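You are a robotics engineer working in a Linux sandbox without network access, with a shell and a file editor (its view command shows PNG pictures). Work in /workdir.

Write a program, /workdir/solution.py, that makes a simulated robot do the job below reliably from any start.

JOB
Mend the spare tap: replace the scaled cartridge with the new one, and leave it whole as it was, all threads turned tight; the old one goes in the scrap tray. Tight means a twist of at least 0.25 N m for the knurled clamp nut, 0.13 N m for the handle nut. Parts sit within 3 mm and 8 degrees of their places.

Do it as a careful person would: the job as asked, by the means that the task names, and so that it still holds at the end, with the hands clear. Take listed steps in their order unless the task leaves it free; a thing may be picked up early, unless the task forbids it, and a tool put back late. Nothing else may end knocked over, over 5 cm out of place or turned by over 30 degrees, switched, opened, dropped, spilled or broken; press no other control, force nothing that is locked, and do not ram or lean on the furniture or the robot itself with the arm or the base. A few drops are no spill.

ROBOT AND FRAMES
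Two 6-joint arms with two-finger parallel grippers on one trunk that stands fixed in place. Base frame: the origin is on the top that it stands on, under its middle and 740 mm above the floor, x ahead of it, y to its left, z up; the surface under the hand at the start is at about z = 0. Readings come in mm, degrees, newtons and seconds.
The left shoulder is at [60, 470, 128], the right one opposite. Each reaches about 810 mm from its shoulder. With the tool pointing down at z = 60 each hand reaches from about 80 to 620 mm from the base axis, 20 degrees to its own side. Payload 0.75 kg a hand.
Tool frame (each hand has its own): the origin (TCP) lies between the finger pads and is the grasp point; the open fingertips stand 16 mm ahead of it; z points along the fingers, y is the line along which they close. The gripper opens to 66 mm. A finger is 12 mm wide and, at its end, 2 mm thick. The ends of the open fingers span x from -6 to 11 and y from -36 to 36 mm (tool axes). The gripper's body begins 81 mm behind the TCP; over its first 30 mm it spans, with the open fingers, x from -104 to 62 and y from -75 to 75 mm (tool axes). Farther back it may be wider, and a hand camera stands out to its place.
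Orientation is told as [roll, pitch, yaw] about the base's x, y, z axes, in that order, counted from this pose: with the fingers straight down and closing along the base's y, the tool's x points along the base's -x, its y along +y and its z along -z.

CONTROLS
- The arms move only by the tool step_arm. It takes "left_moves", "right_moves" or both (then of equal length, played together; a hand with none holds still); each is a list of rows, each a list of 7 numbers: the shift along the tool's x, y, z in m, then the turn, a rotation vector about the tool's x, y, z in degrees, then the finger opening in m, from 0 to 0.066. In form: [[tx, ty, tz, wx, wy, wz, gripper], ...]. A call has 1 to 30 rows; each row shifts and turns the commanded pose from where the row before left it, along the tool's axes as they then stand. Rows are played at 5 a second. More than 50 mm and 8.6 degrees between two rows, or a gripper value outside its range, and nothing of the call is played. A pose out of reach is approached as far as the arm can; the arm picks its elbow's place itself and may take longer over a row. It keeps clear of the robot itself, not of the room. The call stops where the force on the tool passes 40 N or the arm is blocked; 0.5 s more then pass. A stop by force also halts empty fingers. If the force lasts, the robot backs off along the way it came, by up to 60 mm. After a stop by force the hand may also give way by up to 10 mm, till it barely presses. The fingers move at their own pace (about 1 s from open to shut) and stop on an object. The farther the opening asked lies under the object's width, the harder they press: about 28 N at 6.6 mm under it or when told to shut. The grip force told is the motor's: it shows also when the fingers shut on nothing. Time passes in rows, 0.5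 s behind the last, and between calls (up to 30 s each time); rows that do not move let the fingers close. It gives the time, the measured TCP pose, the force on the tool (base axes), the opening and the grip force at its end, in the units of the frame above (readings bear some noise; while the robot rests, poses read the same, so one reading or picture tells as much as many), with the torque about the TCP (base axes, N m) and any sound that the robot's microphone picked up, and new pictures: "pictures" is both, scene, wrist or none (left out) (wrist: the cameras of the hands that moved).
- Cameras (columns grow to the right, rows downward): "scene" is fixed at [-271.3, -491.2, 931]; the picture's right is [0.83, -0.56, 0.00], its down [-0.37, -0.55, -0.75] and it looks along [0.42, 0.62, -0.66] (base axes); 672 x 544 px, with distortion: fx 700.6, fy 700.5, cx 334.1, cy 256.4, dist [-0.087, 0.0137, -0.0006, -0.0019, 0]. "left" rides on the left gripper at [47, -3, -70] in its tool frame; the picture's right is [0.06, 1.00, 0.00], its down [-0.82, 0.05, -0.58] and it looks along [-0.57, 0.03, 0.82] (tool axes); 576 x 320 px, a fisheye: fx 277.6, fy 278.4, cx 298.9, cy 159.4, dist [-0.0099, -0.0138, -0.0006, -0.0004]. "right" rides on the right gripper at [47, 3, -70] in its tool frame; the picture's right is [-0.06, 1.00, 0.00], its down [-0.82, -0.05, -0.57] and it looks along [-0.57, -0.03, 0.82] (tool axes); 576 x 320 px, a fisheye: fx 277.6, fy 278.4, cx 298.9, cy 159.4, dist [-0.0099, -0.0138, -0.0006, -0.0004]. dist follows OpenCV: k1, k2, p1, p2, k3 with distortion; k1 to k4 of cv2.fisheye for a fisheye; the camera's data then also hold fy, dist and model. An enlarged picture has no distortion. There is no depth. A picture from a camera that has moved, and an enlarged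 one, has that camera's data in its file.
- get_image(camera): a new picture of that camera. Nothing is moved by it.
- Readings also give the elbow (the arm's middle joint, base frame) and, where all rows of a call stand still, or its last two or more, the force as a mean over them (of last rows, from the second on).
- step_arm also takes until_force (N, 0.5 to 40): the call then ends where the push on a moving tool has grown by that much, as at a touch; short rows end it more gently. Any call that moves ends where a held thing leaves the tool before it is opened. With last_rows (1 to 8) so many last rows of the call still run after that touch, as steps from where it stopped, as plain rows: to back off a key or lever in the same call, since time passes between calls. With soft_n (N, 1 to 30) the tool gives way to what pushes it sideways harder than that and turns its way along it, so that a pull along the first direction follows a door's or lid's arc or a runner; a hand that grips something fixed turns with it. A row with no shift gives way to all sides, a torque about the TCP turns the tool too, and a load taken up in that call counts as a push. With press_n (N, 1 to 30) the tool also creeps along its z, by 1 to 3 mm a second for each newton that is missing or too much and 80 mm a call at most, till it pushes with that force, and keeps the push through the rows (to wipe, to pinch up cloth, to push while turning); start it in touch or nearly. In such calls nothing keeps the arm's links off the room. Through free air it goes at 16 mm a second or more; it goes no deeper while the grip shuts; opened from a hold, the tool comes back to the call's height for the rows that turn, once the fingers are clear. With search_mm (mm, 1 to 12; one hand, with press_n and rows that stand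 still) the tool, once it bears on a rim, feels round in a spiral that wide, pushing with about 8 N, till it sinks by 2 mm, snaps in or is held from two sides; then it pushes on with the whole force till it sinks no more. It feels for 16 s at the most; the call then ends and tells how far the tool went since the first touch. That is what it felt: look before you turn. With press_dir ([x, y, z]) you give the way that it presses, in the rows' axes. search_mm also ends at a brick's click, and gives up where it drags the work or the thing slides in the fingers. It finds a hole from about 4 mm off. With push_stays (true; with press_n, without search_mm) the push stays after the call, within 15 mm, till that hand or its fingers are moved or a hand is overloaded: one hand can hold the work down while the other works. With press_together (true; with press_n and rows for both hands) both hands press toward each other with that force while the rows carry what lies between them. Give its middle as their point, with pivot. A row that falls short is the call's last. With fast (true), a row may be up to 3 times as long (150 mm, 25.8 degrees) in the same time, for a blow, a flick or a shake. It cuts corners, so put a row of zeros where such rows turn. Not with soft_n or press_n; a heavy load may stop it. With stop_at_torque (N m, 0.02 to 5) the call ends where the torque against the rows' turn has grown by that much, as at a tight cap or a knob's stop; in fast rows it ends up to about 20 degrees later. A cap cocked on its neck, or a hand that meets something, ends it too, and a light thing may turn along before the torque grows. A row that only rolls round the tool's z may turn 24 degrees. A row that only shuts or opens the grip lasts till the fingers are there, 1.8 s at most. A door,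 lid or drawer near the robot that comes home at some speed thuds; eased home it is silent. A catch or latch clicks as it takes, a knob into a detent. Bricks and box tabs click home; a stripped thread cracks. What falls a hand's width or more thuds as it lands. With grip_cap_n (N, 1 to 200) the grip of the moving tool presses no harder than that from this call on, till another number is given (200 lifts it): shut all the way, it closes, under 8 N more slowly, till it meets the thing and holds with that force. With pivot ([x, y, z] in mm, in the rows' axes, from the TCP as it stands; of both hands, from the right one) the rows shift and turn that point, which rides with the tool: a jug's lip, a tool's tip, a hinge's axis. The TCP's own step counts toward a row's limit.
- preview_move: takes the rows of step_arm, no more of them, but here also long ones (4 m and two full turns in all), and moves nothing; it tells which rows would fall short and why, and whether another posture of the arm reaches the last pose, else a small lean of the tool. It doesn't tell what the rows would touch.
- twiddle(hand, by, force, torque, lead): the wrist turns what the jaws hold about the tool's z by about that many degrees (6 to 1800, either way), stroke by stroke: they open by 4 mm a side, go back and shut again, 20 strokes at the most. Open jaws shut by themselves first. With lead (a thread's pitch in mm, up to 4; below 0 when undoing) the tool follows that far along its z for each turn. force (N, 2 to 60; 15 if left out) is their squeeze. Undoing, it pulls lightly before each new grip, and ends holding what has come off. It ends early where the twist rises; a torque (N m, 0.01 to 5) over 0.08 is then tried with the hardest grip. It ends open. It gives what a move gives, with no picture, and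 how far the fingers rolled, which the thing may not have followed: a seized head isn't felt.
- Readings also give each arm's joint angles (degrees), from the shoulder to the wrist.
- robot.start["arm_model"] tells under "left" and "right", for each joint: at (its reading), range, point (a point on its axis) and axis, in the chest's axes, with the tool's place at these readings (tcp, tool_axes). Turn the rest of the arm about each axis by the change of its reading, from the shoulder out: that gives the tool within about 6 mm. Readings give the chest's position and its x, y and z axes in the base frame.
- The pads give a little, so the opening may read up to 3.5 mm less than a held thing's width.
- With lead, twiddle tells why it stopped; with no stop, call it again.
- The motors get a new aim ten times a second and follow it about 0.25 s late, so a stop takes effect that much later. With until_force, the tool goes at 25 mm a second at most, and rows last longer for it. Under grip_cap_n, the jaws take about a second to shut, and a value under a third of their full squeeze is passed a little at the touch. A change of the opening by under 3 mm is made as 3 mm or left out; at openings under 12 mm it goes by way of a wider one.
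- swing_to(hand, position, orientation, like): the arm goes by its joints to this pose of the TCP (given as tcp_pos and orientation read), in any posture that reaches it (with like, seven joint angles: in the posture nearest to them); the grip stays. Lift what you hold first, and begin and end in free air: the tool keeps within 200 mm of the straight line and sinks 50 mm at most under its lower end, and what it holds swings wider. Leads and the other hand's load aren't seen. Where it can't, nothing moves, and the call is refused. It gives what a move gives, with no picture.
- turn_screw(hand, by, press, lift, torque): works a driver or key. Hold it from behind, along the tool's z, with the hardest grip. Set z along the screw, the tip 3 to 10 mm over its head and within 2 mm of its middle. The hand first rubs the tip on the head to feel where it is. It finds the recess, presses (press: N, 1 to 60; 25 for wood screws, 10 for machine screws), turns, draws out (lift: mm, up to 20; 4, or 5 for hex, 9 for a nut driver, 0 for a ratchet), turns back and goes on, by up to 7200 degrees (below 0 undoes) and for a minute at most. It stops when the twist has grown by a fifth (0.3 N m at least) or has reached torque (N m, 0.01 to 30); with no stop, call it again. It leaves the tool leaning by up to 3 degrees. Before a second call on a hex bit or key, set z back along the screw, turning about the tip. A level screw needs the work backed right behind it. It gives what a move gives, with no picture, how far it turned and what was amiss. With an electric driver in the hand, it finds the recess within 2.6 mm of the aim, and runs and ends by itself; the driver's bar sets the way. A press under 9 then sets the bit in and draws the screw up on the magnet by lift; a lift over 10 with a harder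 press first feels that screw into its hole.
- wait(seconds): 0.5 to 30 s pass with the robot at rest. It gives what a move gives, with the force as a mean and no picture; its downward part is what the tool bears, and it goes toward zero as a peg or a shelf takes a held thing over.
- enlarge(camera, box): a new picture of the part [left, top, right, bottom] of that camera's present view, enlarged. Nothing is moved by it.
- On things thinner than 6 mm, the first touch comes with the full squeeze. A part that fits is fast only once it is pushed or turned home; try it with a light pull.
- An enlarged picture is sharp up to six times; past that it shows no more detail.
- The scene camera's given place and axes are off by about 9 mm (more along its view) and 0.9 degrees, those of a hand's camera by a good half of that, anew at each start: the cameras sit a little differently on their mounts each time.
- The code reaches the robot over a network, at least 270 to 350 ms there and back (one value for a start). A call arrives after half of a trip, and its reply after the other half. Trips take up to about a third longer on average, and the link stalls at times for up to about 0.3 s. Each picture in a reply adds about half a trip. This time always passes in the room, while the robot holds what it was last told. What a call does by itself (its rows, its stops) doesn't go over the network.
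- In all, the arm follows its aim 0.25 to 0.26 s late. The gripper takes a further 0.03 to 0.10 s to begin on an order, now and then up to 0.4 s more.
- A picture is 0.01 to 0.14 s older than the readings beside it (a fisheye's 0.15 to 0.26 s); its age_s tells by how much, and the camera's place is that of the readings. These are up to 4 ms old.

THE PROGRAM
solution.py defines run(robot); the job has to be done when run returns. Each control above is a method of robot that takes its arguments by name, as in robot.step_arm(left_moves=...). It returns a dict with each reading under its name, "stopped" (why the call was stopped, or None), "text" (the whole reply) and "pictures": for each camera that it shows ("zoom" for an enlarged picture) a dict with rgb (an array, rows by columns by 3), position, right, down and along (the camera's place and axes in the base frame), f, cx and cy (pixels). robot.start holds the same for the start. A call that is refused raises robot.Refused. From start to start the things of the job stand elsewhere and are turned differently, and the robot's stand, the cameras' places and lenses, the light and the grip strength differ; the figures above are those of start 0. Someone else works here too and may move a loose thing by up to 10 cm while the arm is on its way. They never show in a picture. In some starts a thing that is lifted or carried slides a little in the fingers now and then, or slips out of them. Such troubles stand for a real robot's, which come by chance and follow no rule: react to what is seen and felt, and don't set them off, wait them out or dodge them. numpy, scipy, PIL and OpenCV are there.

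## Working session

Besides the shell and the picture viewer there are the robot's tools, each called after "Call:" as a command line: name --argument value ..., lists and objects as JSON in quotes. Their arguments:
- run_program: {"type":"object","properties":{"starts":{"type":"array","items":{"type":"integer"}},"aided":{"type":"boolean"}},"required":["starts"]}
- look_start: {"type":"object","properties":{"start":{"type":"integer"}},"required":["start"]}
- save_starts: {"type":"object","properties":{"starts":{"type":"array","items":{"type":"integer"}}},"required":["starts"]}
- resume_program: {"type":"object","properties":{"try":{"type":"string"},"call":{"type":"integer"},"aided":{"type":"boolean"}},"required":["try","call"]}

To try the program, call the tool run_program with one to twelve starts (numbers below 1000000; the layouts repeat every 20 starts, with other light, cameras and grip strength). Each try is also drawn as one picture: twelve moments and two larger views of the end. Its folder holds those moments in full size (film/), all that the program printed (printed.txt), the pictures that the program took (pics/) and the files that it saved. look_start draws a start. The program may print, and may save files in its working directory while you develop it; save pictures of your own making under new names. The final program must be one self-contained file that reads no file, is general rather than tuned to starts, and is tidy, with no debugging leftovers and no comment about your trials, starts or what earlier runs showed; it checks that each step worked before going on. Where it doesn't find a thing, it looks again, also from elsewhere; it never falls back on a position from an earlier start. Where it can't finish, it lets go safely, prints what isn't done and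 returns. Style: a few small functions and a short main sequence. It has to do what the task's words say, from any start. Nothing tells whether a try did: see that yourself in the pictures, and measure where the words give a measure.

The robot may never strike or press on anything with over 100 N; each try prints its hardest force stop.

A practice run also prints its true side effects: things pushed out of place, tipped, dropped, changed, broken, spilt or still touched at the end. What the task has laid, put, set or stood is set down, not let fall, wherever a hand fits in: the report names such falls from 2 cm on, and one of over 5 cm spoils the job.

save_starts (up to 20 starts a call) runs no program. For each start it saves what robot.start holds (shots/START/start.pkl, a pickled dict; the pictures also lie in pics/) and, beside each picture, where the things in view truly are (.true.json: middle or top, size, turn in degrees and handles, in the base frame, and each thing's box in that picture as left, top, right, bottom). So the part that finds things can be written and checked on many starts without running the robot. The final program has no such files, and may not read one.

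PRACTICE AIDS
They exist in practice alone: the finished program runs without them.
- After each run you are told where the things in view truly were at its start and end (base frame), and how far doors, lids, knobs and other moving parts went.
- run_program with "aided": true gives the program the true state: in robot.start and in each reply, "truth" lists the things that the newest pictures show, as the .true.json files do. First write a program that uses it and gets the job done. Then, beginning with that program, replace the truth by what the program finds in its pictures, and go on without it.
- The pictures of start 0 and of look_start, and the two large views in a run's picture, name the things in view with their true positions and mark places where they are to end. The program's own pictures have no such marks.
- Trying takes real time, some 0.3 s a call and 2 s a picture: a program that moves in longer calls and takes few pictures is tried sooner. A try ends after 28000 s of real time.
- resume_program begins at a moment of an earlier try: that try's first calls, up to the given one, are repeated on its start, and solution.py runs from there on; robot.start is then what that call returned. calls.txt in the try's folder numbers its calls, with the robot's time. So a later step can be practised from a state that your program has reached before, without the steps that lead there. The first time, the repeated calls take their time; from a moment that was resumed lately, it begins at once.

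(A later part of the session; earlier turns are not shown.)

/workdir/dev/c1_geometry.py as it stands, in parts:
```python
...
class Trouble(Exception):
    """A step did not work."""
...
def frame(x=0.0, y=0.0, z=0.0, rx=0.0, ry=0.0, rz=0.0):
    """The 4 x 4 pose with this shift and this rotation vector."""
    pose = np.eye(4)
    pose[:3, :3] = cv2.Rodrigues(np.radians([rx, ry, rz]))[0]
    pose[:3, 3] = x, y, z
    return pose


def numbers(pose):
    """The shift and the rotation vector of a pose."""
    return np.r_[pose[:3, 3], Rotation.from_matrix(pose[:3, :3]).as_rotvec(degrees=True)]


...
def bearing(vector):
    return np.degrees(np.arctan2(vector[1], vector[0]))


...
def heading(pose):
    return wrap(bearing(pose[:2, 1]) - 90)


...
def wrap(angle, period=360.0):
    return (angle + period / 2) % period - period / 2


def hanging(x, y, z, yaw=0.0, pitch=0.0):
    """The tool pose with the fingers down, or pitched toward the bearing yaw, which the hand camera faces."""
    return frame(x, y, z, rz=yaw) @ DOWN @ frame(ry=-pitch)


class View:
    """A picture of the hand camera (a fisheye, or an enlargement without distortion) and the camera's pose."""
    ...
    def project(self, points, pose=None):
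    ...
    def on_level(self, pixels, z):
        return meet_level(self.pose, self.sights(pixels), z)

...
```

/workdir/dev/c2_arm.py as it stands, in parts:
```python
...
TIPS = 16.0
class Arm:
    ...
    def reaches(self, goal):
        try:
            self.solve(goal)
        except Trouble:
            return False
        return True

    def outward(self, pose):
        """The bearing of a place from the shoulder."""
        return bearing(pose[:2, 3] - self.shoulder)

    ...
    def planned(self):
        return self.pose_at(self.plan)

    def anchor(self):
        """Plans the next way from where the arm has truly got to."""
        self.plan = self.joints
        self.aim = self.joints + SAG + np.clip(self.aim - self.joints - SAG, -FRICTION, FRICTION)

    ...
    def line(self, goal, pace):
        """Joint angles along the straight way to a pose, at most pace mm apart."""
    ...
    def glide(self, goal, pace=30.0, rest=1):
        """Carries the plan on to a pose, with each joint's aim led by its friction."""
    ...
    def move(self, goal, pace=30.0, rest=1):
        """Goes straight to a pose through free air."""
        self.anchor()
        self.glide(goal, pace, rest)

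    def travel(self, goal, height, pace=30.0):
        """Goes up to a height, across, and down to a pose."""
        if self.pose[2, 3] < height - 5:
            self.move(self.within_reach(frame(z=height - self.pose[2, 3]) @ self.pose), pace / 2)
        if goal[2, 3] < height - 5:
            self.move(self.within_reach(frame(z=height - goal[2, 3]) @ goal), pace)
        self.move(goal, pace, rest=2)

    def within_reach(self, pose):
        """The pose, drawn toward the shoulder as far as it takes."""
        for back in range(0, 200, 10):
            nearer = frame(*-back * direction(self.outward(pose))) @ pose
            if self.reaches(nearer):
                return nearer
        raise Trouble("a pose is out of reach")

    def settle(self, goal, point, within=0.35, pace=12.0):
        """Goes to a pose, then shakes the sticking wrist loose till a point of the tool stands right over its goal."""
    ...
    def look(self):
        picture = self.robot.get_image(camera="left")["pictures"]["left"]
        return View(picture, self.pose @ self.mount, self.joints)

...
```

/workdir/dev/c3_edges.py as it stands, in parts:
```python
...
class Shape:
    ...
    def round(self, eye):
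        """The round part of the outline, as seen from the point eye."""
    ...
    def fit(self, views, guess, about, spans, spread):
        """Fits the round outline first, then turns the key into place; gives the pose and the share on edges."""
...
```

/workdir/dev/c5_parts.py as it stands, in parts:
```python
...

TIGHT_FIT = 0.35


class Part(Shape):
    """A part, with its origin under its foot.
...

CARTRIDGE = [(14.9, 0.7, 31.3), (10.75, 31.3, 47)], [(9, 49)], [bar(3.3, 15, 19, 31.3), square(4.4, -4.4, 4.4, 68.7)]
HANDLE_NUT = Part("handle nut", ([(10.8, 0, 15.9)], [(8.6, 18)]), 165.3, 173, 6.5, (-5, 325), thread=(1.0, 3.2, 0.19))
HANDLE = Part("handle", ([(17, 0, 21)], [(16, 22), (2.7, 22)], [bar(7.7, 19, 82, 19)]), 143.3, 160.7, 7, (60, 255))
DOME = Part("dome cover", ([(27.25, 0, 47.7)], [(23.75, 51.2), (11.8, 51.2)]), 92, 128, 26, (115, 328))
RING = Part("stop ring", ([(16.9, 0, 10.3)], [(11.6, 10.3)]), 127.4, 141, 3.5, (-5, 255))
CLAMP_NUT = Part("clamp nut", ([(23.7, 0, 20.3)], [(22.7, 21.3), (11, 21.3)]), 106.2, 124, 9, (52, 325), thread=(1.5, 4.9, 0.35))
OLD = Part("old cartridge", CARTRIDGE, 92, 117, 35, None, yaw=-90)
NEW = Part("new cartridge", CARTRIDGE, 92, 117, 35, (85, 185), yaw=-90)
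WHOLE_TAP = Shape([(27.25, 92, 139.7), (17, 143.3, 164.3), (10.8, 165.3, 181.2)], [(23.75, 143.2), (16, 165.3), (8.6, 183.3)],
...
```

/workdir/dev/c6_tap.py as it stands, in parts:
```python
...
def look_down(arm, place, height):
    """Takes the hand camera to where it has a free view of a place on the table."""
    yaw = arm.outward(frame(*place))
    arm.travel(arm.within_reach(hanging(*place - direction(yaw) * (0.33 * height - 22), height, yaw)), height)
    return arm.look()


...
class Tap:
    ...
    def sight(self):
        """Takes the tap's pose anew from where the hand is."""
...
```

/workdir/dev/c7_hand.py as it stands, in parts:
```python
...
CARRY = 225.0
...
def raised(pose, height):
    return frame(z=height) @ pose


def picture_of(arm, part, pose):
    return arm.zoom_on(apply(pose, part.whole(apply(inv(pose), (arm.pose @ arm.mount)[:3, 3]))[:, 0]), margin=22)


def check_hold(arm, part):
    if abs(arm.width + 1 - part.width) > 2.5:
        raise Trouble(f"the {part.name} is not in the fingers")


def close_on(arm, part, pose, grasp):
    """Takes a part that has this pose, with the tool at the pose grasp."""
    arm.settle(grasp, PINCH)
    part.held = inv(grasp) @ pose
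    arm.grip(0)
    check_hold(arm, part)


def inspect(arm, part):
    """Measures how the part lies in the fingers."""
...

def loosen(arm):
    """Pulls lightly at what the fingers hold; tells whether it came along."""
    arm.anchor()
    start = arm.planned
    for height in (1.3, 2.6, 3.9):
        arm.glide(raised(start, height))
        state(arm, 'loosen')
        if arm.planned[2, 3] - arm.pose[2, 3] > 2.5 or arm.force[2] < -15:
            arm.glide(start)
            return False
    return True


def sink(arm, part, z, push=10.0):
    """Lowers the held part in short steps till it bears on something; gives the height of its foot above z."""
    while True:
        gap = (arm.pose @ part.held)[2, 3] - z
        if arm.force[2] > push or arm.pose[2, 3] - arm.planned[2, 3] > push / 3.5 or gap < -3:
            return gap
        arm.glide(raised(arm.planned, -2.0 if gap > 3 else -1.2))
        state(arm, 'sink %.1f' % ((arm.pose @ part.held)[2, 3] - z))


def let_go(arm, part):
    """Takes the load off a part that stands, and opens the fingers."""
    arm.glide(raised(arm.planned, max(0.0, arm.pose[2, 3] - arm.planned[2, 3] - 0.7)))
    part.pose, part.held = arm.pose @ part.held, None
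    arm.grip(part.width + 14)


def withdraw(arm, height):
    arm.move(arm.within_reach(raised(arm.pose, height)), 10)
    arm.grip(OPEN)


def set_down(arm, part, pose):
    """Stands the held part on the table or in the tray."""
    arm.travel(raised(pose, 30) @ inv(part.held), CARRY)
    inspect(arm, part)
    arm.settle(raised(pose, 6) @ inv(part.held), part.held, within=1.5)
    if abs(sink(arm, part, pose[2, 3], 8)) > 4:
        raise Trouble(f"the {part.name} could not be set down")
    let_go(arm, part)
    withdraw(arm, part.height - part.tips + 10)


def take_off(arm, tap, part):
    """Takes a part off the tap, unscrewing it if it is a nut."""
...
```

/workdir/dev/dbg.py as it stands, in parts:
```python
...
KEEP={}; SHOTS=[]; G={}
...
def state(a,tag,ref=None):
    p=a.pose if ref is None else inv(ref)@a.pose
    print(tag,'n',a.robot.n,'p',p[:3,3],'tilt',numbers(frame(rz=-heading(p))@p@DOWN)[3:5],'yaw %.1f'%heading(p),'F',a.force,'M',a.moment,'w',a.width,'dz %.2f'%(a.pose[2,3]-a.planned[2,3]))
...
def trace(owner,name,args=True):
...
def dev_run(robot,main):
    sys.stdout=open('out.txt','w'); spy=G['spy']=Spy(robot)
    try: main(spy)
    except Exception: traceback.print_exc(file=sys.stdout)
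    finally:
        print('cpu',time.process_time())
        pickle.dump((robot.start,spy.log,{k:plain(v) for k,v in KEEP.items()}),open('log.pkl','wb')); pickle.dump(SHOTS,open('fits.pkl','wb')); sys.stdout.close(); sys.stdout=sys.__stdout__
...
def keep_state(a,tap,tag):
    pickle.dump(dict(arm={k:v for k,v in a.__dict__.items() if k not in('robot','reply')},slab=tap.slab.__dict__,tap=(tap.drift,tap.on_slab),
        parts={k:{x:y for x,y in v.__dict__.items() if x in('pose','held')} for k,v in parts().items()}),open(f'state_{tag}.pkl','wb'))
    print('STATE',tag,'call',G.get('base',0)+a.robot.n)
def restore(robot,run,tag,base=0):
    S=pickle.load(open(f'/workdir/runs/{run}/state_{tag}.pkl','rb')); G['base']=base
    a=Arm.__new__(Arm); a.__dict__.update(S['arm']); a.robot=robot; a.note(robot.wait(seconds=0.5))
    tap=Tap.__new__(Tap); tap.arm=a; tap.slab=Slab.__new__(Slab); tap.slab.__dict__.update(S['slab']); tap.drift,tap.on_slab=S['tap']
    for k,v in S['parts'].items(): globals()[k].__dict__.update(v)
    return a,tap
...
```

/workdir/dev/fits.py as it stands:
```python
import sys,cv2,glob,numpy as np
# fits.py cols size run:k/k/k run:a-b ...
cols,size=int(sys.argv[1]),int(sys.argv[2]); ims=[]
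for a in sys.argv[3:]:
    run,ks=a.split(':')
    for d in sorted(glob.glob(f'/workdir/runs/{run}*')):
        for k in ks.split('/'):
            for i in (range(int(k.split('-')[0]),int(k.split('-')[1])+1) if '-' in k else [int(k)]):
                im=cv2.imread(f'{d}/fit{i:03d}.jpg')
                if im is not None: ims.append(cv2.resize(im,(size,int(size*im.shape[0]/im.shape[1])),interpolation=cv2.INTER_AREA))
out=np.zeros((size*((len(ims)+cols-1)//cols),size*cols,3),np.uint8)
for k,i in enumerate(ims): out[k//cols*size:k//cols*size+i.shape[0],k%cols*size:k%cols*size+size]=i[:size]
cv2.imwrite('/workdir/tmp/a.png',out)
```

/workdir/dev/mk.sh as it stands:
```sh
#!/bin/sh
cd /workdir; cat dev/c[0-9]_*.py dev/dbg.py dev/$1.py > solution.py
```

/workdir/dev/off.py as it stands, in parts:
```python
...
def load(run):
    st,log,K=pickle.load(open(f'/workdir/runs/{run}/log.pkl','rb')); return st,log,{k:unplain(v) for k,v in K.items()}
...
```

```bash
cd /workdir; cut -c1-170 runs/020_start0/out.txt | head -150; tail -32 runs/020_start7/out.txt | cut -c1-170
```

```text
find_slab -> [259.19 222.93] n 4 t 5
fit_mount -> True n 5 t 5
 fit 0 tap off [ 21.49 -14.84  -1.42  -0.     0.04   0.15] share 0.67
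sight -> [280.62 208.03  -1.49   0.05   0.09   0.1 ] n 25 t 74
sight -> [280.35 208.51  -1.45   0.01   0.17   0.14] n 28 t 80
sight -> [279.95 208.32  -1.75  -0.01   0.03   0.04] n 31 t 86
 fit 1 tap off [-0.28  0.13  1.07  0.    0.    0.  ] share 0.49
offsets [ 0.    0.27  0.08 -2.18 -1.93  1.23] slab 32.949850977791336 0.09194521732665976 590
STATE cal call 32
 sight -> [279.77 207.86  -0.85  -0.05   0.07   0.16] n 36 t 95
  settle [280.01 208.01 186.95 173.81 -46.55  -0.09] [ 0.  0. 13.  0.  0.  0.] -> (0.46, 9) n 46 t 109
 close_on handle nut [279.98 208.   164.45  -0.01   0.09  60.01] [280.01 208.01 186.95 173.81 -46.55  -0.09] -> None n 47 t 111
gripped n 47 p [ -0.15   0.08 186.47] tilt [-0.02 -0.36] yaw 150.0 F [-2.3  2.9  0.4] M [-0.09 -0.11  0.01] w 21.1 dz -1.44
rolled n 48 p [  0.15   0.38 187.15] tilt [ 0.22 -0.54] yaw 109.8 F [-2.1  1.7 -0.2] M [-0.2   0.03 -0.01] w 21.1 dz -1.64
 sight -> [279.92 207.86  -0.73  -0.01   0.02   0.11] n 51 t 122
  settle [280.   207.89 187.96 173.84 -46.64  -0.03] [ 0.  0. 13.  0.  0.  0.] -> (0.42, 7) n 59 t 133
 close_on handle nut [279.99 207.89 165.46   0.     0.03  59.96] [280.   207.89 187.96 173.84 -46.64  -0.03] -> None n 60 t 135
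gripped n 60 p [ -0.24   0.1  188.29] tilt [-0.45  0.22] yaw 149.7 F [ 2.5 -3.3  0.2] M [ 0.16  0.17 -0.05] w 20.9 dz 0.11
rolled n 61 p [  0.26   0.31 189.09] tilt [-0.52 -0.11] yaw 109.3 F [ 2.6 -4.3 -2.5] M [-0.06 -0.01  0.01] w 20.9 dz 0.02
 sight -> [279.22 207.97  -0.7   -0.04   0.13   0.11] n 64 t 146
  settle [279.66 208.09 188.88 173.79 -46.6   -0.19] [ 0.  0. 13.  0.  0.  0.] -> (0.09, 3) n 68 t 153
 close_on handle nut [279.6  208.08 166.38   0.03   0.14  59.98] [279.66 208.09 188.88 173.79 -46.6   -0.19] -> None n 69 t 154
gripped n 69 p [  0.41   0.24 189.52] tilt [ 0.43 -0.04] yaw 149.5 F [ 5.  -6.1  2.7] M [0.28 0.1  0.  ] w 20.6 dz -0.48
rolled n 70 p [  0.61   0.32 190.15] tilt [0.16 0.24] yaw 109.0 F [ 4.8 -6.8 -0.8] M [ 0.13 -0.22 -0.07] w 20.6 dz -0.74
 sight -> [279.55 207.51  -0.84  -0.1    0.04   0.14] n 73 t 165
  settle [279.69 207.85 189.62 173.72 -46.71  -0.02] [ 0.  0. 13.  0.  0.  0.] -> (0.14, 1) n 75 t 169
 close_on handle nut [279.67 207.81 167.12  -0.07   0.09  59.9 ] [279.69 207.85 189.62 173.72 -46.71  -0.02] -> None n 76 t 170
gripped n 76 p [  0.28   0.1  190.66] tilt [0.04 0.27] yaw 149.3 F [-1.8  2.3 -0.6] M [-0.16  0.02 -0.02] w 20.6 dz 0.02
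rolled n 77 p [ -0.     0.3  192.82] tilt [ 0.02 -0.04] yaw 108.9 F [-3.3  3.5 -2.2] M [-0.04 -0.05 -0.01] w 20.6 dz 1.29
loosen n 78 p [280.4  207.34 194.99] tilt [-0.    0.14] yaw 108.9 F [-4.5  4.3 -2.8] M [-0.12 -0.15  0.  ] w 20.6 dz 1.72
loosen n 79 p [280.61 207.24 195.19] tilt [-0.    0.14] yaw 108.9 F [-2.2  1.8 -2.6] M [-0.12 -0.14  0.02] w 20.6 dz 0.62
loosen n 80 p [280.11 207.94 196.06] tilt [ 0.09 -0.15] yaw 109.0 F [-2.6  3.7 -3.4] M [-0.02 -0.08 -0.03] w 20.6 dz 0.19
 loosen -> True n 80 t 179
take_off handle nut -> None n 81 t 181
   fit 2 handle nut off [ 0.84  0.36 -0.74 -0.16  0.42  0.  ] share 0.48
 inspect handle nut -> None n 84 t 188
 settle [274.51 532.21  26.35  -0.22 179.63  -0.41] [   0.91    0.39   21.76  126.99 -126.99   -0.29] -> (0.65, 2) n 87 t 194
sink 3.7 n 88 p [273.52 531.8   24.09] tilt [-0.41 -0.34] yaw 0.1 F [1.  0.4 3.2] M [ 0.01  0.17 -0.03] w 20.6 dz -0.03
sink 2.0 n 89 p [274.1  532.36  22.4 ] tilt [-0.42 -0.44] yaw 0.1 F [ 1.1 -0.5  3.3] M [-0.02  0.15 -0.04] w 20.6 dz 0.28
sink 1.7 n 90 p [274.1  532.35  22.1 ] tilt [-0.42 -0.44] yaw 0.2 F [-0.9 -0.7 11.3] M [ 0.04  0.26 -0.03] w 20.6 dz 1.18
 sink handle nut -1.41 8 -> 1.74 n 90 t 197
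set_down handle nut [273.74 532.5   -1.41  -0.11  -0.05 -89.86] -> None n 94 t 205
STATE handle_nut call 94
 sight -> [279.5  208.18  -0.37   0.01   0.1    0.05] n 98 t 214
  settle [ 279.78  208.14  165.93  127.29 -127.18   -0.12] [ 0.  0. 13.  0.  0.  0.] -> (0.01, 4) n 103 t 222
 close_on handle [279.74 208.15 142.93   0.01   0.1    0.05] [ 279.78  208.14  165.93  127.29 -127.18   -0.12] -> None n 104 t 225
loosen n 105 p [279.72 208.43 167.39] tilt [0.05 0.07] yaw 89.8 F [ 0.4 -1.4 -2. ] M [-0.14 -0.07  0.01] w 31.9 dz -0.90
loosen n 106 p [279.83 208.53 168.69] tilt [0.05 0.07] yaw 89.8 F [ 1.9 -1.  -2.8] M [-0.17 -0.08  0.02] w 31.9 dz -0.90
loosen n 107 p [279.64 208.54 169.97] tilt [0.15 0.07] yaw 89.8 F [ 1.3 -1.3 -5.6] M [-0.15 -0.07  0.02] w 31.9 dz -0.92
 loosen -> True n 107 t 229
take_off handle -> None n 108 t 232
   fit 3 handle off [ 0.41  0.56  1.18  0.06  6.79 -0.05] share 0.81
 inspect handle -> None n 111 t 238
 settle [338.05 462.65  29.71   0.   173.31   0.11] [   1.6     0.55   24.11  123.75 -123.86   -7.41] -> (0.38, 1) n 113 t 242
sink 3.6 n 114 p [337.57 461.92  27.27] tilt [ 0.03 -7.02] yaw -0.2 F [-0.4  0.9  0.1] M [ 0.02 -0.19  0.  ] w 31.9 dz 0.23
sink 0.8 n 115 p [336.66 461.72  24.52] tilt [ 0.02 -6.52] yaw -0.2 F [-1.1 -0.1  2. ] M [ 0.07  0.14 -0.01] w 31.9 dz -0.52
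sink 0.3 n 116 p [336.86 461.8   24.03] tilt [ 0.02 -6.62] yaw -0.2 F [-0.3 -0.1  1.8] M [ 0.03  0.17 -0.04] w 31.9 dz 0.19
sink -0.8 n 117 p [337.85 461.66  22.94] tilt [ 0.01 -6.72] yaw -0.2 F [-0.3 -0.5  1.9] M [ 0.02  0.19 -0.03] w 31.9 dz 0.30
sink -1.2 n 118 p [338.44 461.74  22.55] tilt [ 0.01 -6.82] yaw -0.2 F [0.5 0.  7.1] M [0.15 0.23 0.  ] w 31.9 dz 1.11
sink -1.2 n 119 p [338.54 461.63  22.46] tilt [ 0.   -6.92] yaw -0.2 F [-2.9 -0.8 11.3] M [0.25 0.29 0.  ] w 31.9 dz 2.22
 sink handle -0.42 8 -> -1.25 n 119 t 250
set_down handle [339.27 463.23  -0.42  -0.07   0.09 -89.95] -> None n 123 t 257
STATE handle call 123
 sight -> [279.54 208.14  -0.71   0.02   0.01   0.01] n 127 t 267
  settle [ 279.57  208.09  133.29 -127.29  127.26    0.04] [ 0.  0. 13.  0.  0.  0.] -> (0.33, 4) n 132 t 275
  # 133 step_arm ['heard: pop']
 close_on dome cover [279.56 208.1   91.29   0.02   0.01   0.01] [ 279.57  208.09  133.29 -127.29  127.26    0.04] -> None n 133 t 277
loosen n 134 p [279.54 207.93 136.46] tilt [-0.31  0.35] yaw 90.3 F [ 0.5  0.6 -2.5] M [-0.11 -0.02 -0.03] w 53.0 dz 0.42
loosen n 135 p [279.35 208.33 137.07] tilt [-0.31  0.26] yaw 90.5 F [ 0.9  0.  -4.2] M [-0.17 -0.07  0.05] w 53.0 dz -0.28
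loosen n 136 p [279.17 208.52 138.57] tilt [-0.31  0.25] yaw 90.4 F [ 1.3 -0.3 -4.3] M [-0.11 -0.13  0.03] w 53.0 dz -0.08
 loosen -> True n 136 t 281
take_off dome cover -> None n 137 t 285
   fit 4 dome cover off [ 0.78  0.48  1.11 -0.22 -0.56 -0.  ] share 0.88
 inspect dome cover -> None n 140 t 291
 settle [ 395.4   535.72   48.5     0.02 -179.43    0.31] [   0.5     0.59   43.11 -127.11  127.11   -0.86] -> (0.68, 4) n 145 t 299
sink 5.1 n 146 p [394.91 535.13  47.62] tilt [-0.28  0.43] yaw -0.0 F [ 3.7 -0.2  1.3] M [-0.02  0.15  0.03] w 53.0 dz 1.40
sink 3.9 n 147 p [395.3  535.1   46.43] tilt [-0.29  0.23] yaw -0.1 F [2.3 0.7 2.8] M [-0.02  0.15 -0.03] w 53.0 dz 2.22
sink 2.0 n 148 p [394.79 535.18  44.54] tilt [-0.3   0.23] yaw -0.1 F [-0.7 -0.2  1.6] M [-0.03 -0.09  0.  ] w 53.0 dz 2.32
 sink dome cover -0.61 8 -> 2.04 n 148 t 303
set_down dome cover [394.48 536.16  -0.61   0.01   0.02 -89.99] -> None n 152 t 310
STATE dome_cover call 152
 sight -> [279.74 208.02  -0.37  -0.03   0.02   0.08] n 156 t 318
  settle [ 279.8   208.09  146.53  127.35 -127.16    0.  ] [ 0.  0. 13.  0.  0.  0.] -> (0.34, 8) n 165 t 332
 close_on stop ring [279.79 208.08 127.03  -0.03   0.02   0.08] [ 279.8   208.09  146.53  127.35 -127.16    0.  ] -> None n 166 t 334
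loosen n 167 p [280.47 207.05 148.5 ] tilt [0.57 0.5 ] yaw 90.5 F [-3.3  4.2 -2.2] M [-0.07 -0.14  0.03] w 31.9 dz -0.20
loosen n 168 p [280.49 207.05 150.48] tilt [0.67 0.39] yaw 90.4 F [-3.7  2.4 -4.2] M [-0.12 -0.2   0.03] w 31.9 dz 0.48
loosen n 169 p [280.39 207.05 151.08] tilt [0.67 0.39] yaw 90.4 F [-2.   0.9 -4.1] M [-0.1  -0.11  0.03] w 31.9 dz -0.22
 loosen -> True n 169 t 338
take_off stop ring -> None n 170 t 341
   fit 5 stop ring off [-0.54  0.59  1.47  0.06 -0.82 -0.  ] share 0.77
 inspect stop ring -> None n 173 t 348
 settle [ 274.04  462.42   26.48    0.13 -179.16   -0.05] [  -0.64    0.58   20.96 -126.84  126.84   -0.84] -> (0.28, 0) n 174 t 351
sink 2.6 n 175 p [274.92 462.12  23.07] tilt [0.14 0.76] yaw 0.2 F [ 0.7 -0.4  2.9] M [-0.01  0.17  0.07] w 31.9 dz -1.11
sink 1.3 n 176 p [275.21 462.1   21.76] tilt [0.14 0.86] yaw 0.2 F [ 0.5 -0.4  3.3] M [-0.04  0.19 -0.01] w 31.9 dz -1.22
sink 0.9 n 177 p [274.8  462.19  21.37] tilt [0.13 0.87] yaw 0.1 F [1.5 0.3 2.2] M [-0.01  0.21  0.07] w 31.9 dz -0.42
sink 0.2 n 178 p [275.5  462.26  20.69] tilt [0.13 0.67] yaw -0.1 F [ 0.7 -1.3  3.1] M [0.01 0.18 0.05] w 31.9 dz 0.10
sink -0.8 n 179 p [275.59 462.14  19.69] tilt [0.12 0.67] yaw -0.1 F [-2.2 -1.1 12.9] M [0.14 0.25 0.04] w 31.9 dz 0.30
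 sink stop ring -0.49 8 -> -0.79 n 179 t 357
set_down stop ring [274.37 463.01  -0.49  -0.04  -0.   -89.92] -> None n 183 t 365
STATE stop_ring call 183
 sight -> [279.38 207.64  -0.7    0.02   0.17   0.01] n 188 t 379
  settle [279.76 207.6  130.5  173.83 -46.62  -0.26] [ 0.  0. 13.  0.  0.  0.] -> (0.33, 8) n 197 t 392
 close_on clamp nut [279.69 207.6  105.5    0.11   0.14  59.98] [279.76 207.6  130.5  173.83 -46.62  -0.26] -> None n 198 t 394
gripped n 198 p [ -0.06  -0.03 132.11] tilt [0.19 0.23] yaw 150.2 F [ 0.7 -2.6  7. ] M [ 0.51 -0.08  0.  ] w 46.1 dz -0.19
rolled n 199 p [ -0.16   0.07 133.02] tilt [-0.06  0.37] yaw 109.3 F [-2.4  1.9 -0.7] M [ 0.   -0.62 -0.09] w 46.1 dz -0.61
 sight -> [279.09 207.51  -0.86  -0.04   0.11  -0.  ] n 202 t 405
  settle [279.34 207.62 131.68 173.75 -46.74  -0.15] [ 0.  0. 13.  0.  0.  0.] -> (0.19, 6) n 209 t 415
 close_on clamp nut [279.29 207.6  106.68   0.02   0.12  59.89] [279.34 207.62 131.68 173.75 -46.74  -0.15] -> None n 210 t 417
gripped n 210 p [  0.17   0.1  132.28] tilt [-0.25  0.04] yaw 149.5 F [ 2.8 -4.4  0.6] M [0.26 0.07 0.02] w 47.5 dz 0.00
rolled n 211 p [  0.47   0.3  133.31] tilt [-0.33  0.  ] yaw 109.1 F [ 3.9 -4.5 -3.3] M [-0.03  0.19 -0.03] w 47.5 dz -0.31
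 sight -> [279.25 207.44  -0.63  -0.07   0.15   0.07] n 214 t 428
  settle [279.61 207.6  133.23 173.7  -46.81  -0.21] [ 0.  0. 13.  0.  0.  0.] -> (0.41, 7) n 222 t 440
 close_on clamp nut [279.54 207.57 108.23   0.02   0.17  59.84] [279.61 207.6  133.23 173.7  -46.81  -0.21] -> None n 223 t 442
gripped n 223 p [  0.73  -0.   133.79] tilt [-0.03 -0.25] yaw 149.3 F [-0.7  0.8  1.2] M [ 0.15 -0.04 -0.05] w 47.3 dz -0.01
rolled n 224 p [  0.73  -1.02 134.59] tilt [ 0.11 -0.04] yaw 108.8 F [ 2.2 -1.8 -1.2] M [-0.09  0.31  0.02] w 46.8 dz -0.53
 sight -> [278.9  207.6   -0.68  -0.04   0.23   0.07] n 227 t 452
  settle [279.44 207.69 134.52 173.71 -46.79  -0.33] [ 0.  0. 13.  0.  0.  0.] -> (0.33, 3) n 231 t 459
 close_on clamp nut [279.34 207.68 109.52   0.08   0.23  59.85] [279.44 207.69 134.52 173.71 -46.79  -0.33] -> None n 232 t 461
gripped n 232 p [  0.51  -0.04 135.45] tilt [-0.24 -0.17] yaw 149.2 F [ 4.7 -5.1  0.3] M [ 0.3   0.04 -0.02] w 46.3 dz 0.09
rolled n 233 p [  0.22   0.07 136.25] tilt [-0.06 -0.18] yaw 108.9 F [ 1.2 -1.   0.3] M [-0.17 -0.17 -0.02] w 46.3 dz -0.44
loosen n 234 p [279.67 207.76 136.06] tilt [ 0.17 -0.3 ] yaw 109.4 F [-0.1  0.3 -1.4] M [-0.17 -0.14 -0.02] w 46.3 dz -0.81
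loosen n 235 p [279.47 207.86 136.57] tilt [ 0.17 -0.3 ] yaw 109.4 F [ 0.5  0.4 -1.2] M [-0.19 -0.14  0.01] w 46.3 dz -1.61
loosen n 236 p [279.39 208.07 138.14] tilt [ 0.26 -0.4 ] yaw 109.4 F [ 0.6 -0.4 -5.5] M [-0.13 -0.13 -0.01] w 46.3 dz -1.33
 loosen -> True n 236 t 469
take_off clamp nut -> None n 237 t 474
   fit 6 clamp nut off [ 0.22  0.39 -0.21 -0.08  0.3   0.  ] share 0.94
 inspect clamp nut -> None n 240 t 481
 settle [330.78 532.3   29.69  -0.1  179.93  -0.19] [   0.28    0.41   24.79  127.09 -127.09   -0.24] -> (0.74, 3) n 244 t 487
sink 4.7 n 245 p [332.06 532.33  28.35] tilt [-0.12 -0.34] yaw -0.2 F [0.1 1.  3. ] M [-0.14  0.16  0.02] w 46.3 dz 1.33
sink 2.3 n 246 p [331.57 531.89  26.04] tilt [-0.14 -0.15] yaw -0.1 F [-1.4 -0.6  0.2] M [ 0.06 -0.18 -0.02] w 46.3 dz 1.02
sink 1.1 n 247 p [331.47 531.19  24.8 ] tilt [-0.24  0.14] yaw 0.0 F [0.5 0.4 1. ] M [-0.01  0.19 -0.01] w 46.3 dz 0.99
sink 0.4 n 248 p [331.78 531.25  24.13] tilt [-0.15 -0.06] yaw -0.0 F [0.9 0.3 1.8] M [-0.02  0.18  0.  ] w 46.3 dz 1.52
sink -0.0 n 249 p [331.88 531.24  23.64] tilt [-0.15 -0.16] yaw 0.1 F [-0.2  0.2  8.6] M [ 0.11  0.22 -0.01] w 46.3 dz 2.22
 sink clamp nut -1.11 8 -> -0.05 n 249 t 494
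set_down clamp nut [330.53 532.66  -1.11  -0.21   0.15 -89.93] -> None n 253 t 501
STATE clamp_nut call 253
cpu 48.564078223
 inspect dome cover -> None n 151 t 301
 settle [ 422.67  476.78   48.36   -0.48 -179.68   -0.47] [  -0.59    0.25   41.78 -126.97  126.97   -0.21] -> (0.52, 0) n 152 t 304
sink 2.3 n 153 p [423.11 476.82  44.61] tilt [0.4  0.17] yaw -0.1 F [1.  0.1 3. ] M [-0.04  0.17  0.02] w 52.9 dz -1.88
sink 1.5 n 154 p [422.61 476.73  43.81] tilt [0.4  0.17] yaw -0.1 F [ 0.6 -0.9  1.9] M [-0.01  0.21  0.06] w 52.9 dz -1.48
sink 0.2 n 155 p [422.61 476.83  42.53] tilt [0.4  0.27] yaw -0.1 F [-0.7 -0.2  1.9] M [-0.01  0.17  0.03] w 52.9 dz -1.56
sink -0.2 n 156 p [422.91 476.83  42.13] tilt [0.4  0.27] yaw -0.1 F [-0.3  1.   5.9] M [-0.12  0.15  0.02] w 52.9 dz -0.76
sink -0.5 n 157 p [422.91 476.74  41.81] tilt [0.39 0.17] yaw -0.3 F [-0.3  0.7 10.1] M [-0.24  0.28 -0.04] w 52.9 dz 0.12
 sink dome cover 0.58 8 -> -0.55 n 157 t 311
set_down dome cover [423.04 477.24   0.58   0.14  -0.   -90.3 ] -> None n 161 t 317
STATE dome_cover call 161
 sight -> [306.17 149.7   -0.02   0.11  -0.08  -0.33] n 165 t 326
  settle [ 305.96  149.43  146.88 -126.81  127.56    0.03] [ 0.  0. 13.  0.  0.  0.] -> (0.52, 11) n 177 t 343
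 close_on stop ring [305.99 149.47 127.38   0.11  -0.08  -0.33] [ 305.96  149.43  146.88 -126.81  127.56    0.03] -> None n 178 t 345
loosen n 179 p [306.89 148.87 147.86] tilt [-0.12  0.06] yaw 89.7 F [-0.4  0.  -2.3] M [ 0.01 -0.08  0.01] w 31.8 dz -0.81
loosen n 180 p [306.89 148.78 148.06] tilt [-0.12  0.06] yaw 89.7 F [ 0.3  0.  -2.5] M [-0.08 -0.14  0.02] w 31.8 dz -1.91
loosen n 181 p [306.79 148.87 148.36] tilt [-0.12  0.06] yaw 89.7 F [-0.5  0.8 -4.5] M [-0.12 -0.15  0.01] w 31.8 dz -2.91
 loosen -> False n 182 t 350
 take_off RAISES Trouble('the stop ring does not come off') n 182
Traceback (most recent call last):
  File "solution.py", line 907, in dev_run
    try: main(spy)
         ~~~~^^^^^
  File "solution.py", line 934, in main
    take_off(a,tap,part); park(a,tap,part); keep_state(a,tap,part.name.replace(' ','_'))
    ~~~~~~~~^^^^^^^^^^^^
  File "solution.py", line 882, in g
    try: r=f(*a,**k)
           ~^^^^^^^^
  File "solution.py", line 821, in take_off
    raise Trouble(f"the {part.name} does not come off")
<run_path>.Trouble: the stop ring does not come off
cpu 42.391194025
```

```bash
cd /workdir; rm -f tmp/a.png; python3 dev/fits.py 5 380 020:2-6; grep -E "fit |settle" runs/020_start7/out.txt | sed 's/\[.*\] ->/ ->/' | cut -c1-120
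```

```text
 fit 0 tap off [-33.29 -14.62  -0.93   0.06  -0.01  -0.37] share 0.62
 fit 1 tap off [-0.01  0.12  1.26  0.    0.   -0.  ] share 0.51
  settle  -> (0.45, 13) n 49 t 113
  settle  -> (0.28, 1) n 56 t 130
  settle  -> (0.47, 12) n 74 t 160
  settle  -> (0.48, 10) n 90 t 186
   fit 2 handle nut off [-0.29  0.29  1.89 -0.03  1.03 -0.  ] share 0.52
 settle  -> (0.99, 1) n 101 t 210
  settle  -> (0.13, 5) n 119 t 240
   fit 3 handle off [-0.53  0.35  1.07  0.09  2.88  1.06] share 0.75
 settle  -> (0.90, 0) n 128 t 258
  settle  -> (0.34, 2) n 143 t 285
   fit 4 dome cover off [-0.39  0.36 -0.22  0.21 -0.41 -0.  ] share 0.88
 settle  -> (0.52, 0) n 152 t 304
  settle  -> (0.52, 11) n 177 t 343[ WARN:0@0.138] global loadsave.cpp:275 findDecoder imread_('/workdir/runs/020_start7/fit005.jpg'): can't open/read file: check file path/integrity
[ WARN:0@0.141] global loadsave.cpp:275 findDecoder imread_('/workdir/runs/020_start7/fit006.jpg'): can't open/read file: check file path/integrity
```

View /workdir/tmp/a.png

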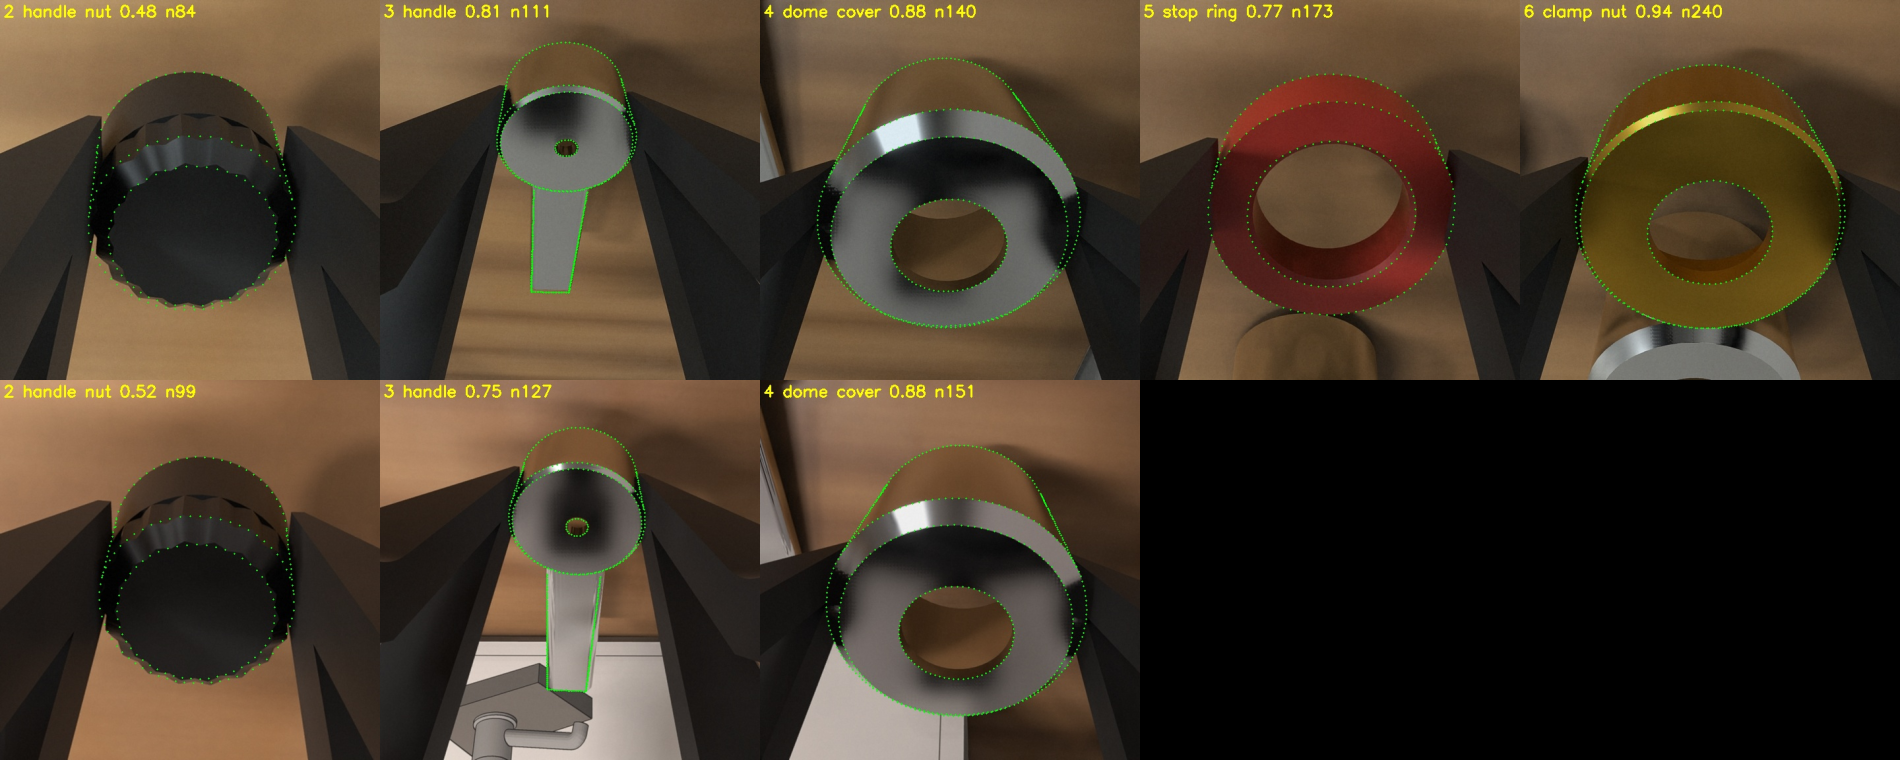

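```bash
cd /workdir
cat > tmp/t2.py <<'E'
exec(open('/workdir/dev/off.py').read())
import json
def hsv(rgb): 
    h=cv2.cvtColor(rgb,cv2.COLOR_RGB2HSV_FULL).astype(float); h[...,0]*=360/256; return h
for s in range(20):
    st=pickle.load(open(f'/workdir/shots/{s}/start.pkl','rb')); p=st['pictures']['scene']; v=View({k:x for k,x in p.items() if k!='dist'})
    T={t['name']:t for t in json.load(open(f'/workdir/shots/{s}/pics/000_scene.true.json'))['things']}
    H=hsv(p['rgb']); out=[]
    for n,k in (('scrap','top'),('new cartridge','centre')):
        if n not in T: out.append('none'); continue
        c=np.array(T[n][k]); c[2]=10
        q=v.project(c).astype(int); w=H[max(0,q[1]-14):q[1]+14,max(0,q[0]-14):q[0]+14].reshape(-1,3)
        m=(abs(wrap(w[:,0]-(0 if n=='scrap' else 220)))<(14 if n=='scrap' else 30))&(w[:,1]>100)
        out.append((T[n][k][:2],m.sum(),np.median(np.c_[wrap(w[m,0]),w[m,1:]],0).round() if m.any() else None))
    q=v.project(np.array([350,420,0.])).astype(int)
    print(s,*out,'wood',np.percentile(H[q[1]-15:q[1]+15,q[0]-15:q[0]+15].reshape(-1,3),[5,50],axis=0).round().ravel())
E
python3 tmp/t2.py
```

```text
0 ([287.0, -13.0], np.int64(781), array([  4., 181., 159.])) ([69.0, 69.0], np.int64(97), array([-139.,  144.,   95.])) wood [ 27.  17.  52.  30. 119.  92.]
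1 ([343.0, -82.0], np.int64(784), array([  6., 189., 152.])) ([110.0, 24.0], np.int64(127), array([-139.,  133.,   75.])) wood [ 24.  37.  37.  28. 116.  86.]
2 ([327.0, -46.0], np.int64(784), array([  6., 187., 164.])) ([136.0, 37.0], np.int64(96), array([-138.,  127.,  102.])) wood [ 24.  38.  52.  27. 141. 102.]
3 ([361.0, -62.0], np.int64(784), array([  4., 181., 191.])) ([224.0, -13.0], np.int64(133), array([-138.,  139.,  132.])) wood [ 25. 106.  90.  27. 138. 100.]
4 ([299.0, -78.0], np.int64(276), array([  4., 173., 166.])) ([154.0, 23.0], np.int64(148), array([-138.,  140.,   96.])) wood [ 22.  20.  48.  28. 114. 109.]
5 ([314.0, -1.0], np.int64(784), array([  6., 184., 162.])) ([170.0, 42.0], np.int64(129), array([-139.,  138.,   81.])) wood [13. 23. 33. 30. 64. 90.]
6 ([338.0, -22.0], np.int64(7), array([  3., 143., 139.])) ([128.0, -53.0], np.int64(171), array([-139.,  156.,   94.])) wood [ 0. 16. 39. 24. 99. 90.]
7 ([428.0, -22.0], np.int64(784), array([  4., 188., 154.])) ([264.0, -24.0], np.int64(148), array([-138.,  137.,   80.])) wood [ 22.  76.  62.  27. 144.  78.]
8 ([304.0, -42.0], np.int64(784), array([  6., 188., 163.])) ([340.0, 70.0], np.int64(169), array([-141.,  147.,   80.])) wood [ 25.  38.  30.  28. 135.  90.]
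9 ([331.0, -80.0], np.int64(784), array([  6., 176., 251.])) ([312.0, 60.0], np.int64(117), array([-139.,  137.,  140.])) wood [ 28. 128. 121.  30. 135. 143.]
10 ([367.0, 1.0], np.int64(606), array([  3., 174., 135.])) ([228.0, 84.0], np.int64(3), array([-132.,  105.,  105.])) wood [ 20.  33.  79.  27. 134.  95.]
11 ([377.0, -1.0], np.int64(784), array([  4., 174., 158.])) ([317.0, -165.0], np.int64(91), array([-138.,  135.,  122.])) wood [ 27. 126.  81.  28. 133.  91.]
12 ([285.0, -81.0], np.int64(784), array([  4., 172., 163.])) ([116.0, 133.0], np.int64(29), array([-134.,  110.,  118.])) wood [ 25. 131.  85.  27. 138.  96.]
13 ([292.0, -111.0], np.int64(326), array([  3., 173., 157.])) ([165.0, -1.0], np.int64(148), array([-138.,  147.,   89.])) wood [  0.   3.  44.  30. 105.  80.]
14 ([285.0, 8.0], np.int64(784), array([  4., 181., 180.])) ([148.0, 34.0], np.int64(152), array([-138.,  138.,   94.])) wood [ 27.  14.  29.  30.  58. 111.]
15 ([310.0, -29.0], np.int64(765), array([  6., 183., 167.])) ([171.0, 22.0], np.int64(37), array([-136.,  131.,   79.])) wood [ 28.  28.  66.  30. 131. 102.]
16 ([259.0, 28.0], np.int64(784), array([  4., 168., 163.])) ([135.0, 90.0], np.int64(8), array([-136.,  110.,  116.])) wood [ 27. 121.  98.  27. 125. 110.]
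17 ([345.0, -19.0], np.int64(784), array([  7., 183., 154.])) ([244.0, -3.0], np.int64(60), array([-139.,  121.,   78.])) wood [ 27. 143.  68.  30. 152.  77.]
18 ([323.0, -38.0], np.int64(784), array([  6., 193., 152.])) ([101.0, 46.0], np.int64(86), array([-136.,  120.,   62.])) wood [ 24.  58.  55.  25. 144.  88.]
19 ([276.0, -46.0], np.int64(784), array([  4., 177., 178.])) ([100.0, 96.0], np.int64(27), array([-134.,  112.,  112.])) wood [ 25. 144.  95.  25. 149. 117.]
```

```bash
cd /workdir; python3 - <<'E'
s=open('dev/c7_hand.py').read()
a=s.index('def loosen'); b=s.index('def let_go')
s=s[:a]+'''def loosen(arm):
    """Pulls lightly at what the fingers hold; tells whether it came along."""
    arm.anchor()
    start = arm.planned
    for height in np.arange(1.3, 9, 1.3):
        arm.glide(raised(start, height))
        if arm.force[2] < -14:
            break
        if arm.pose[2, 3] > start[2, 3] + 3:
            return True
    arm.glide(start)
    return False


def sink(arm, part, z, push=12.0, beyond=3.0):
    """Lowers the held part in short steps till it bears on something; gives the height of its foot above z."""
    while True:
        gap = (arm.pose @ part.held)[2, 3] - z
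        if arm.force[2] > push or arm.pose[2, 3] - arm.planned[2, 3] > 2 + push / 3 or gap < -beyond:
            return gap
        arm.glide(raised(arm.planned, -2.0 if gap > 3 else -1.2))
        state(arm, 'sink %.1f' % ((arm.pose @ part.held)[2, 3] - z))


'''+s[b:]
s=s.replace("if abs(sink(arm, part, pose[2, 3], 8)) > 4:","if sink(arm, part, pose[2, 3], 9, 1.5) > 4:")
s=s.replace("arm.glide(raised(arm.planned, max(0.0, arm.pose[2, 3] - arm.planned[2, 3] - 0.7)))","arm.glide(raised(arm.planned, np.clip((arm.force[2] - 5) / 6, 0, 5)))")
s+='''

def pick_up(arm, part):
    """Takes a part from the table, after a close look at it."""
    arm.travel(raised(part.pose @ part.grasp, 45), CARRY)
    pose, share = part.fit([picture_of(arm, part, part.pose)], part.pose, part.pose @ frame(z=part.tips),
                           [6, 6, 0, 8 * (part is HANDLE), 0, 15], [3, 3, 1, 4 if part is HANDLE else 0.2, 0.2, 5])
    if share < 0.35:
        raise Trouble(f"the {part.name} is not where it was")
    close_on(arm, part, pose, pose @ part.grasp)
    arm.move(raised(arm.pose, 30), 8)
    check_hold(arm, part)


def put_on(arm, tap, part):
    """Lowers the held part into its place on the tap; a nut comes to rest on its thread."""
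    rest = part.seat + (part.thread[1] if part.thread else 0)
    over = 125 if part is NEW else 177
    arm.travel(tap.pose @ frame(z=over + 4) @ inv(part.held), CARRY)
    for z in (over, part.mouth + 2.5):
        inspect(arm, part)
        arm.settle(tap.sight() @ frame(z=z) @ inv(part.held), part.held, 0.3, pace=6)
    print('   rel', numbers(inv(tap.pose) @ arm.pose @ part.held))
    gap = sink(arm, part, tap.pose[2, 3] + rest)
    print('   rel', numbers(inv(tap.pose) @ arm.pose @ part.held))
    if gap > 2:
        raise Trouble(f"the {part.name} does not go on")
    let_go(arm, part)
'''
open('dev/c7_hand.py','w').write(s)
s=open('dev/c5_parts.py').read()
s=s.replace("[(9, 49)], [bar","[(9, 49), (2.5, 81)], [bar").replace("(11.6, 10.3)","(11.1, 10.3)").replace("(85, 185)","(50, 205)").replace("TIGHT_FIT = 0.35\n\n\n","")
open('dev/c5_parts.py','w').write(s)
E
cat > dev/c8_swap.py <<'E'


# ---------------------------------------------------------------- the cartridges

RED, BLUE = 2, 221
LOOKOUTS = (300, 0), (210, 70), (330, -120), (430, 100), (300, 420)
TRAY_FLOOR, TRAY_RIM = 4.0, 22.0


def patches(view, hue, z):
    """The hulls, on the level z, of what has this hue in a view."""
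    colours = cv2.cvtColor(cv2.GaussianBlur(view.rgb, (0, 0), 1), cv2.COLOR_RGB2HSV_FULL).astype(float)
    mask = (abs(wrap(colours[..., 0] * 360 / 256 - hue)) < 12) & (colours[..., 1] > 100) & (colours[..., 2] > 25)
    contours, _ = cv2.findContours(mask.astype(np.uint8), cv2.RETR_EXTERNAL, cv2.CHAIN_APPROX_NONE)
    return [cv2.convexHull(view.on_level(line[:, 0], z)[:, :2].astype(np.float32))[:, 0] for line in contours if len(line) > 15]


def tray_middle(view):
    """The place in the scrap tray that lies farthest from its rim, or None."""
    for rim in patches(view, RED, TRAY_RIM):
        if 5000 < cv2.contourArea(rim) < 16000:
            places = rim.mean(axis=0) + np.mgrid[-40:41:2, -40:41:2].reshape(2, -1).T
            room = np.array([cv2.pointPolygonTest(rim, tuple(place), True) for place in places])
            if room.max() > 32:
                return places[room > room.max() - 2].mean(axis=0)


def find_tray(arm):
    for place in LOOKOUTS:
        middle = tray_middle(look_down(arm, np.array(place, float), 270))
        if middle is not None:
            return middle
    raise Trouble("the scrap tray was not found")


def leaning(yaw, pitch):
    """A grasp of a cartridge's neck with the fingers leaning toward the bearing yaw."""
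    return hanging(0, 0, 38, yaw, pitch) @ frame(x=-2, z=-TIPS)


def reaching(arm, place):
    """The least leaning grasp that takes a cartridge at a place, or stands it there."""
    pose = frame(*place)
    for pitch in range(10, 51, 10):
        if arm.reaches(raised(pose, 50) @ leaning(arm.outward(pose), pitch)):
            return leaning(arm.outward(pose), pitch)
    raise Trouble("a place is out of reach")


def scrap(arm, tap):
    middle = find_tray(arm)
    OLD.grasp = frame(rz=-heading(tap.pose)) @ reaching(arm, middle)
    take_off(arm, tap, OLD)
    spot = frame(*middle, TRAY_FLOOR, rz=heading(tap.pose))
    arm.travel(arm.within_reach(raised(spot, 100) @ inv(OLD.held)), CARRY)
    view = arm.look()
    KEEP['tray'] = [view]
    print('tray', middle, tray_middle(view))
    set_down(arm, OLD, spot)


def search(arm, part):
    """Looks round the table for a part."""
    for place in LOOKOUTS:
        view = look_down(arm, np.array(place, float), 270)
        KEEP.setdefault('look', []).append(view)
        for hull in patches(view, BLUE, 18):
            print('patch', hull.mean(axis=0), cv2.contourArea(hull))
            if 300 < cv2.contourArea(hull) < 4000:
                guess = frame(*hull.mean(axis=0))
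                pose, share = part.fit([picture_of(arm, part, guess)], guess, guess, [14, 14, 0, 0, 0, 180], [5, 5, 1, 0.1, 0.1, 5])
                if share > 0.45:
                    return pose
    raise Trouble(f"the {part.name} was not found")


def fetch(arm, tap):
    """Brings the new cartridge to its spot if it stands too near the robot's mast or too far off to be taken from above."""
    NEW.pose, upright = search(arm, NEW), NEW.grasp
    place = NEW.pose[:2, 3]
    if norm(place) < 200 or norm(place - arm.shoulder) > 540:
        NEW.grasp = frame(rz=-heading(NEW.pose)) @ (leaning(bearing(-place), 35) if norm(place) < 200 else reaching(arm, place))
        pick_up(arm, NEW)
        set_down(arm, NEW, tap.pose @ frame(*NEW.spot, rz=-60 - heading(NEW.grasp)))
        NEW.grasp = upright
E
cat > dev/e3.py <<'E'
def main(robot):
    a,tap=restore(robot,'020_start0','clamp_nut',253)
    for n in ('close_on','inspect','loosen','sink','set_down','take_off','find_tray','search','pick_up','put_on'): trace(globals(),n)
    trace(Tap,'sight'); trace(Arm,'settle')
    scrap(a,tap); keep_state(a,tap,'scrap')
    fetch(a,tap); keep_state(a,tap,'fetch')
    pick_up(a,NEW); keep_state(a,tap,'picked')
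    put_on(a,tap,NEW); withdraw(a,60); keep_state(a,tap,'in')
def run(robot): dev_run(robot,main)
E
sh dev/mk.sh e3
```

```text
(no output)
```

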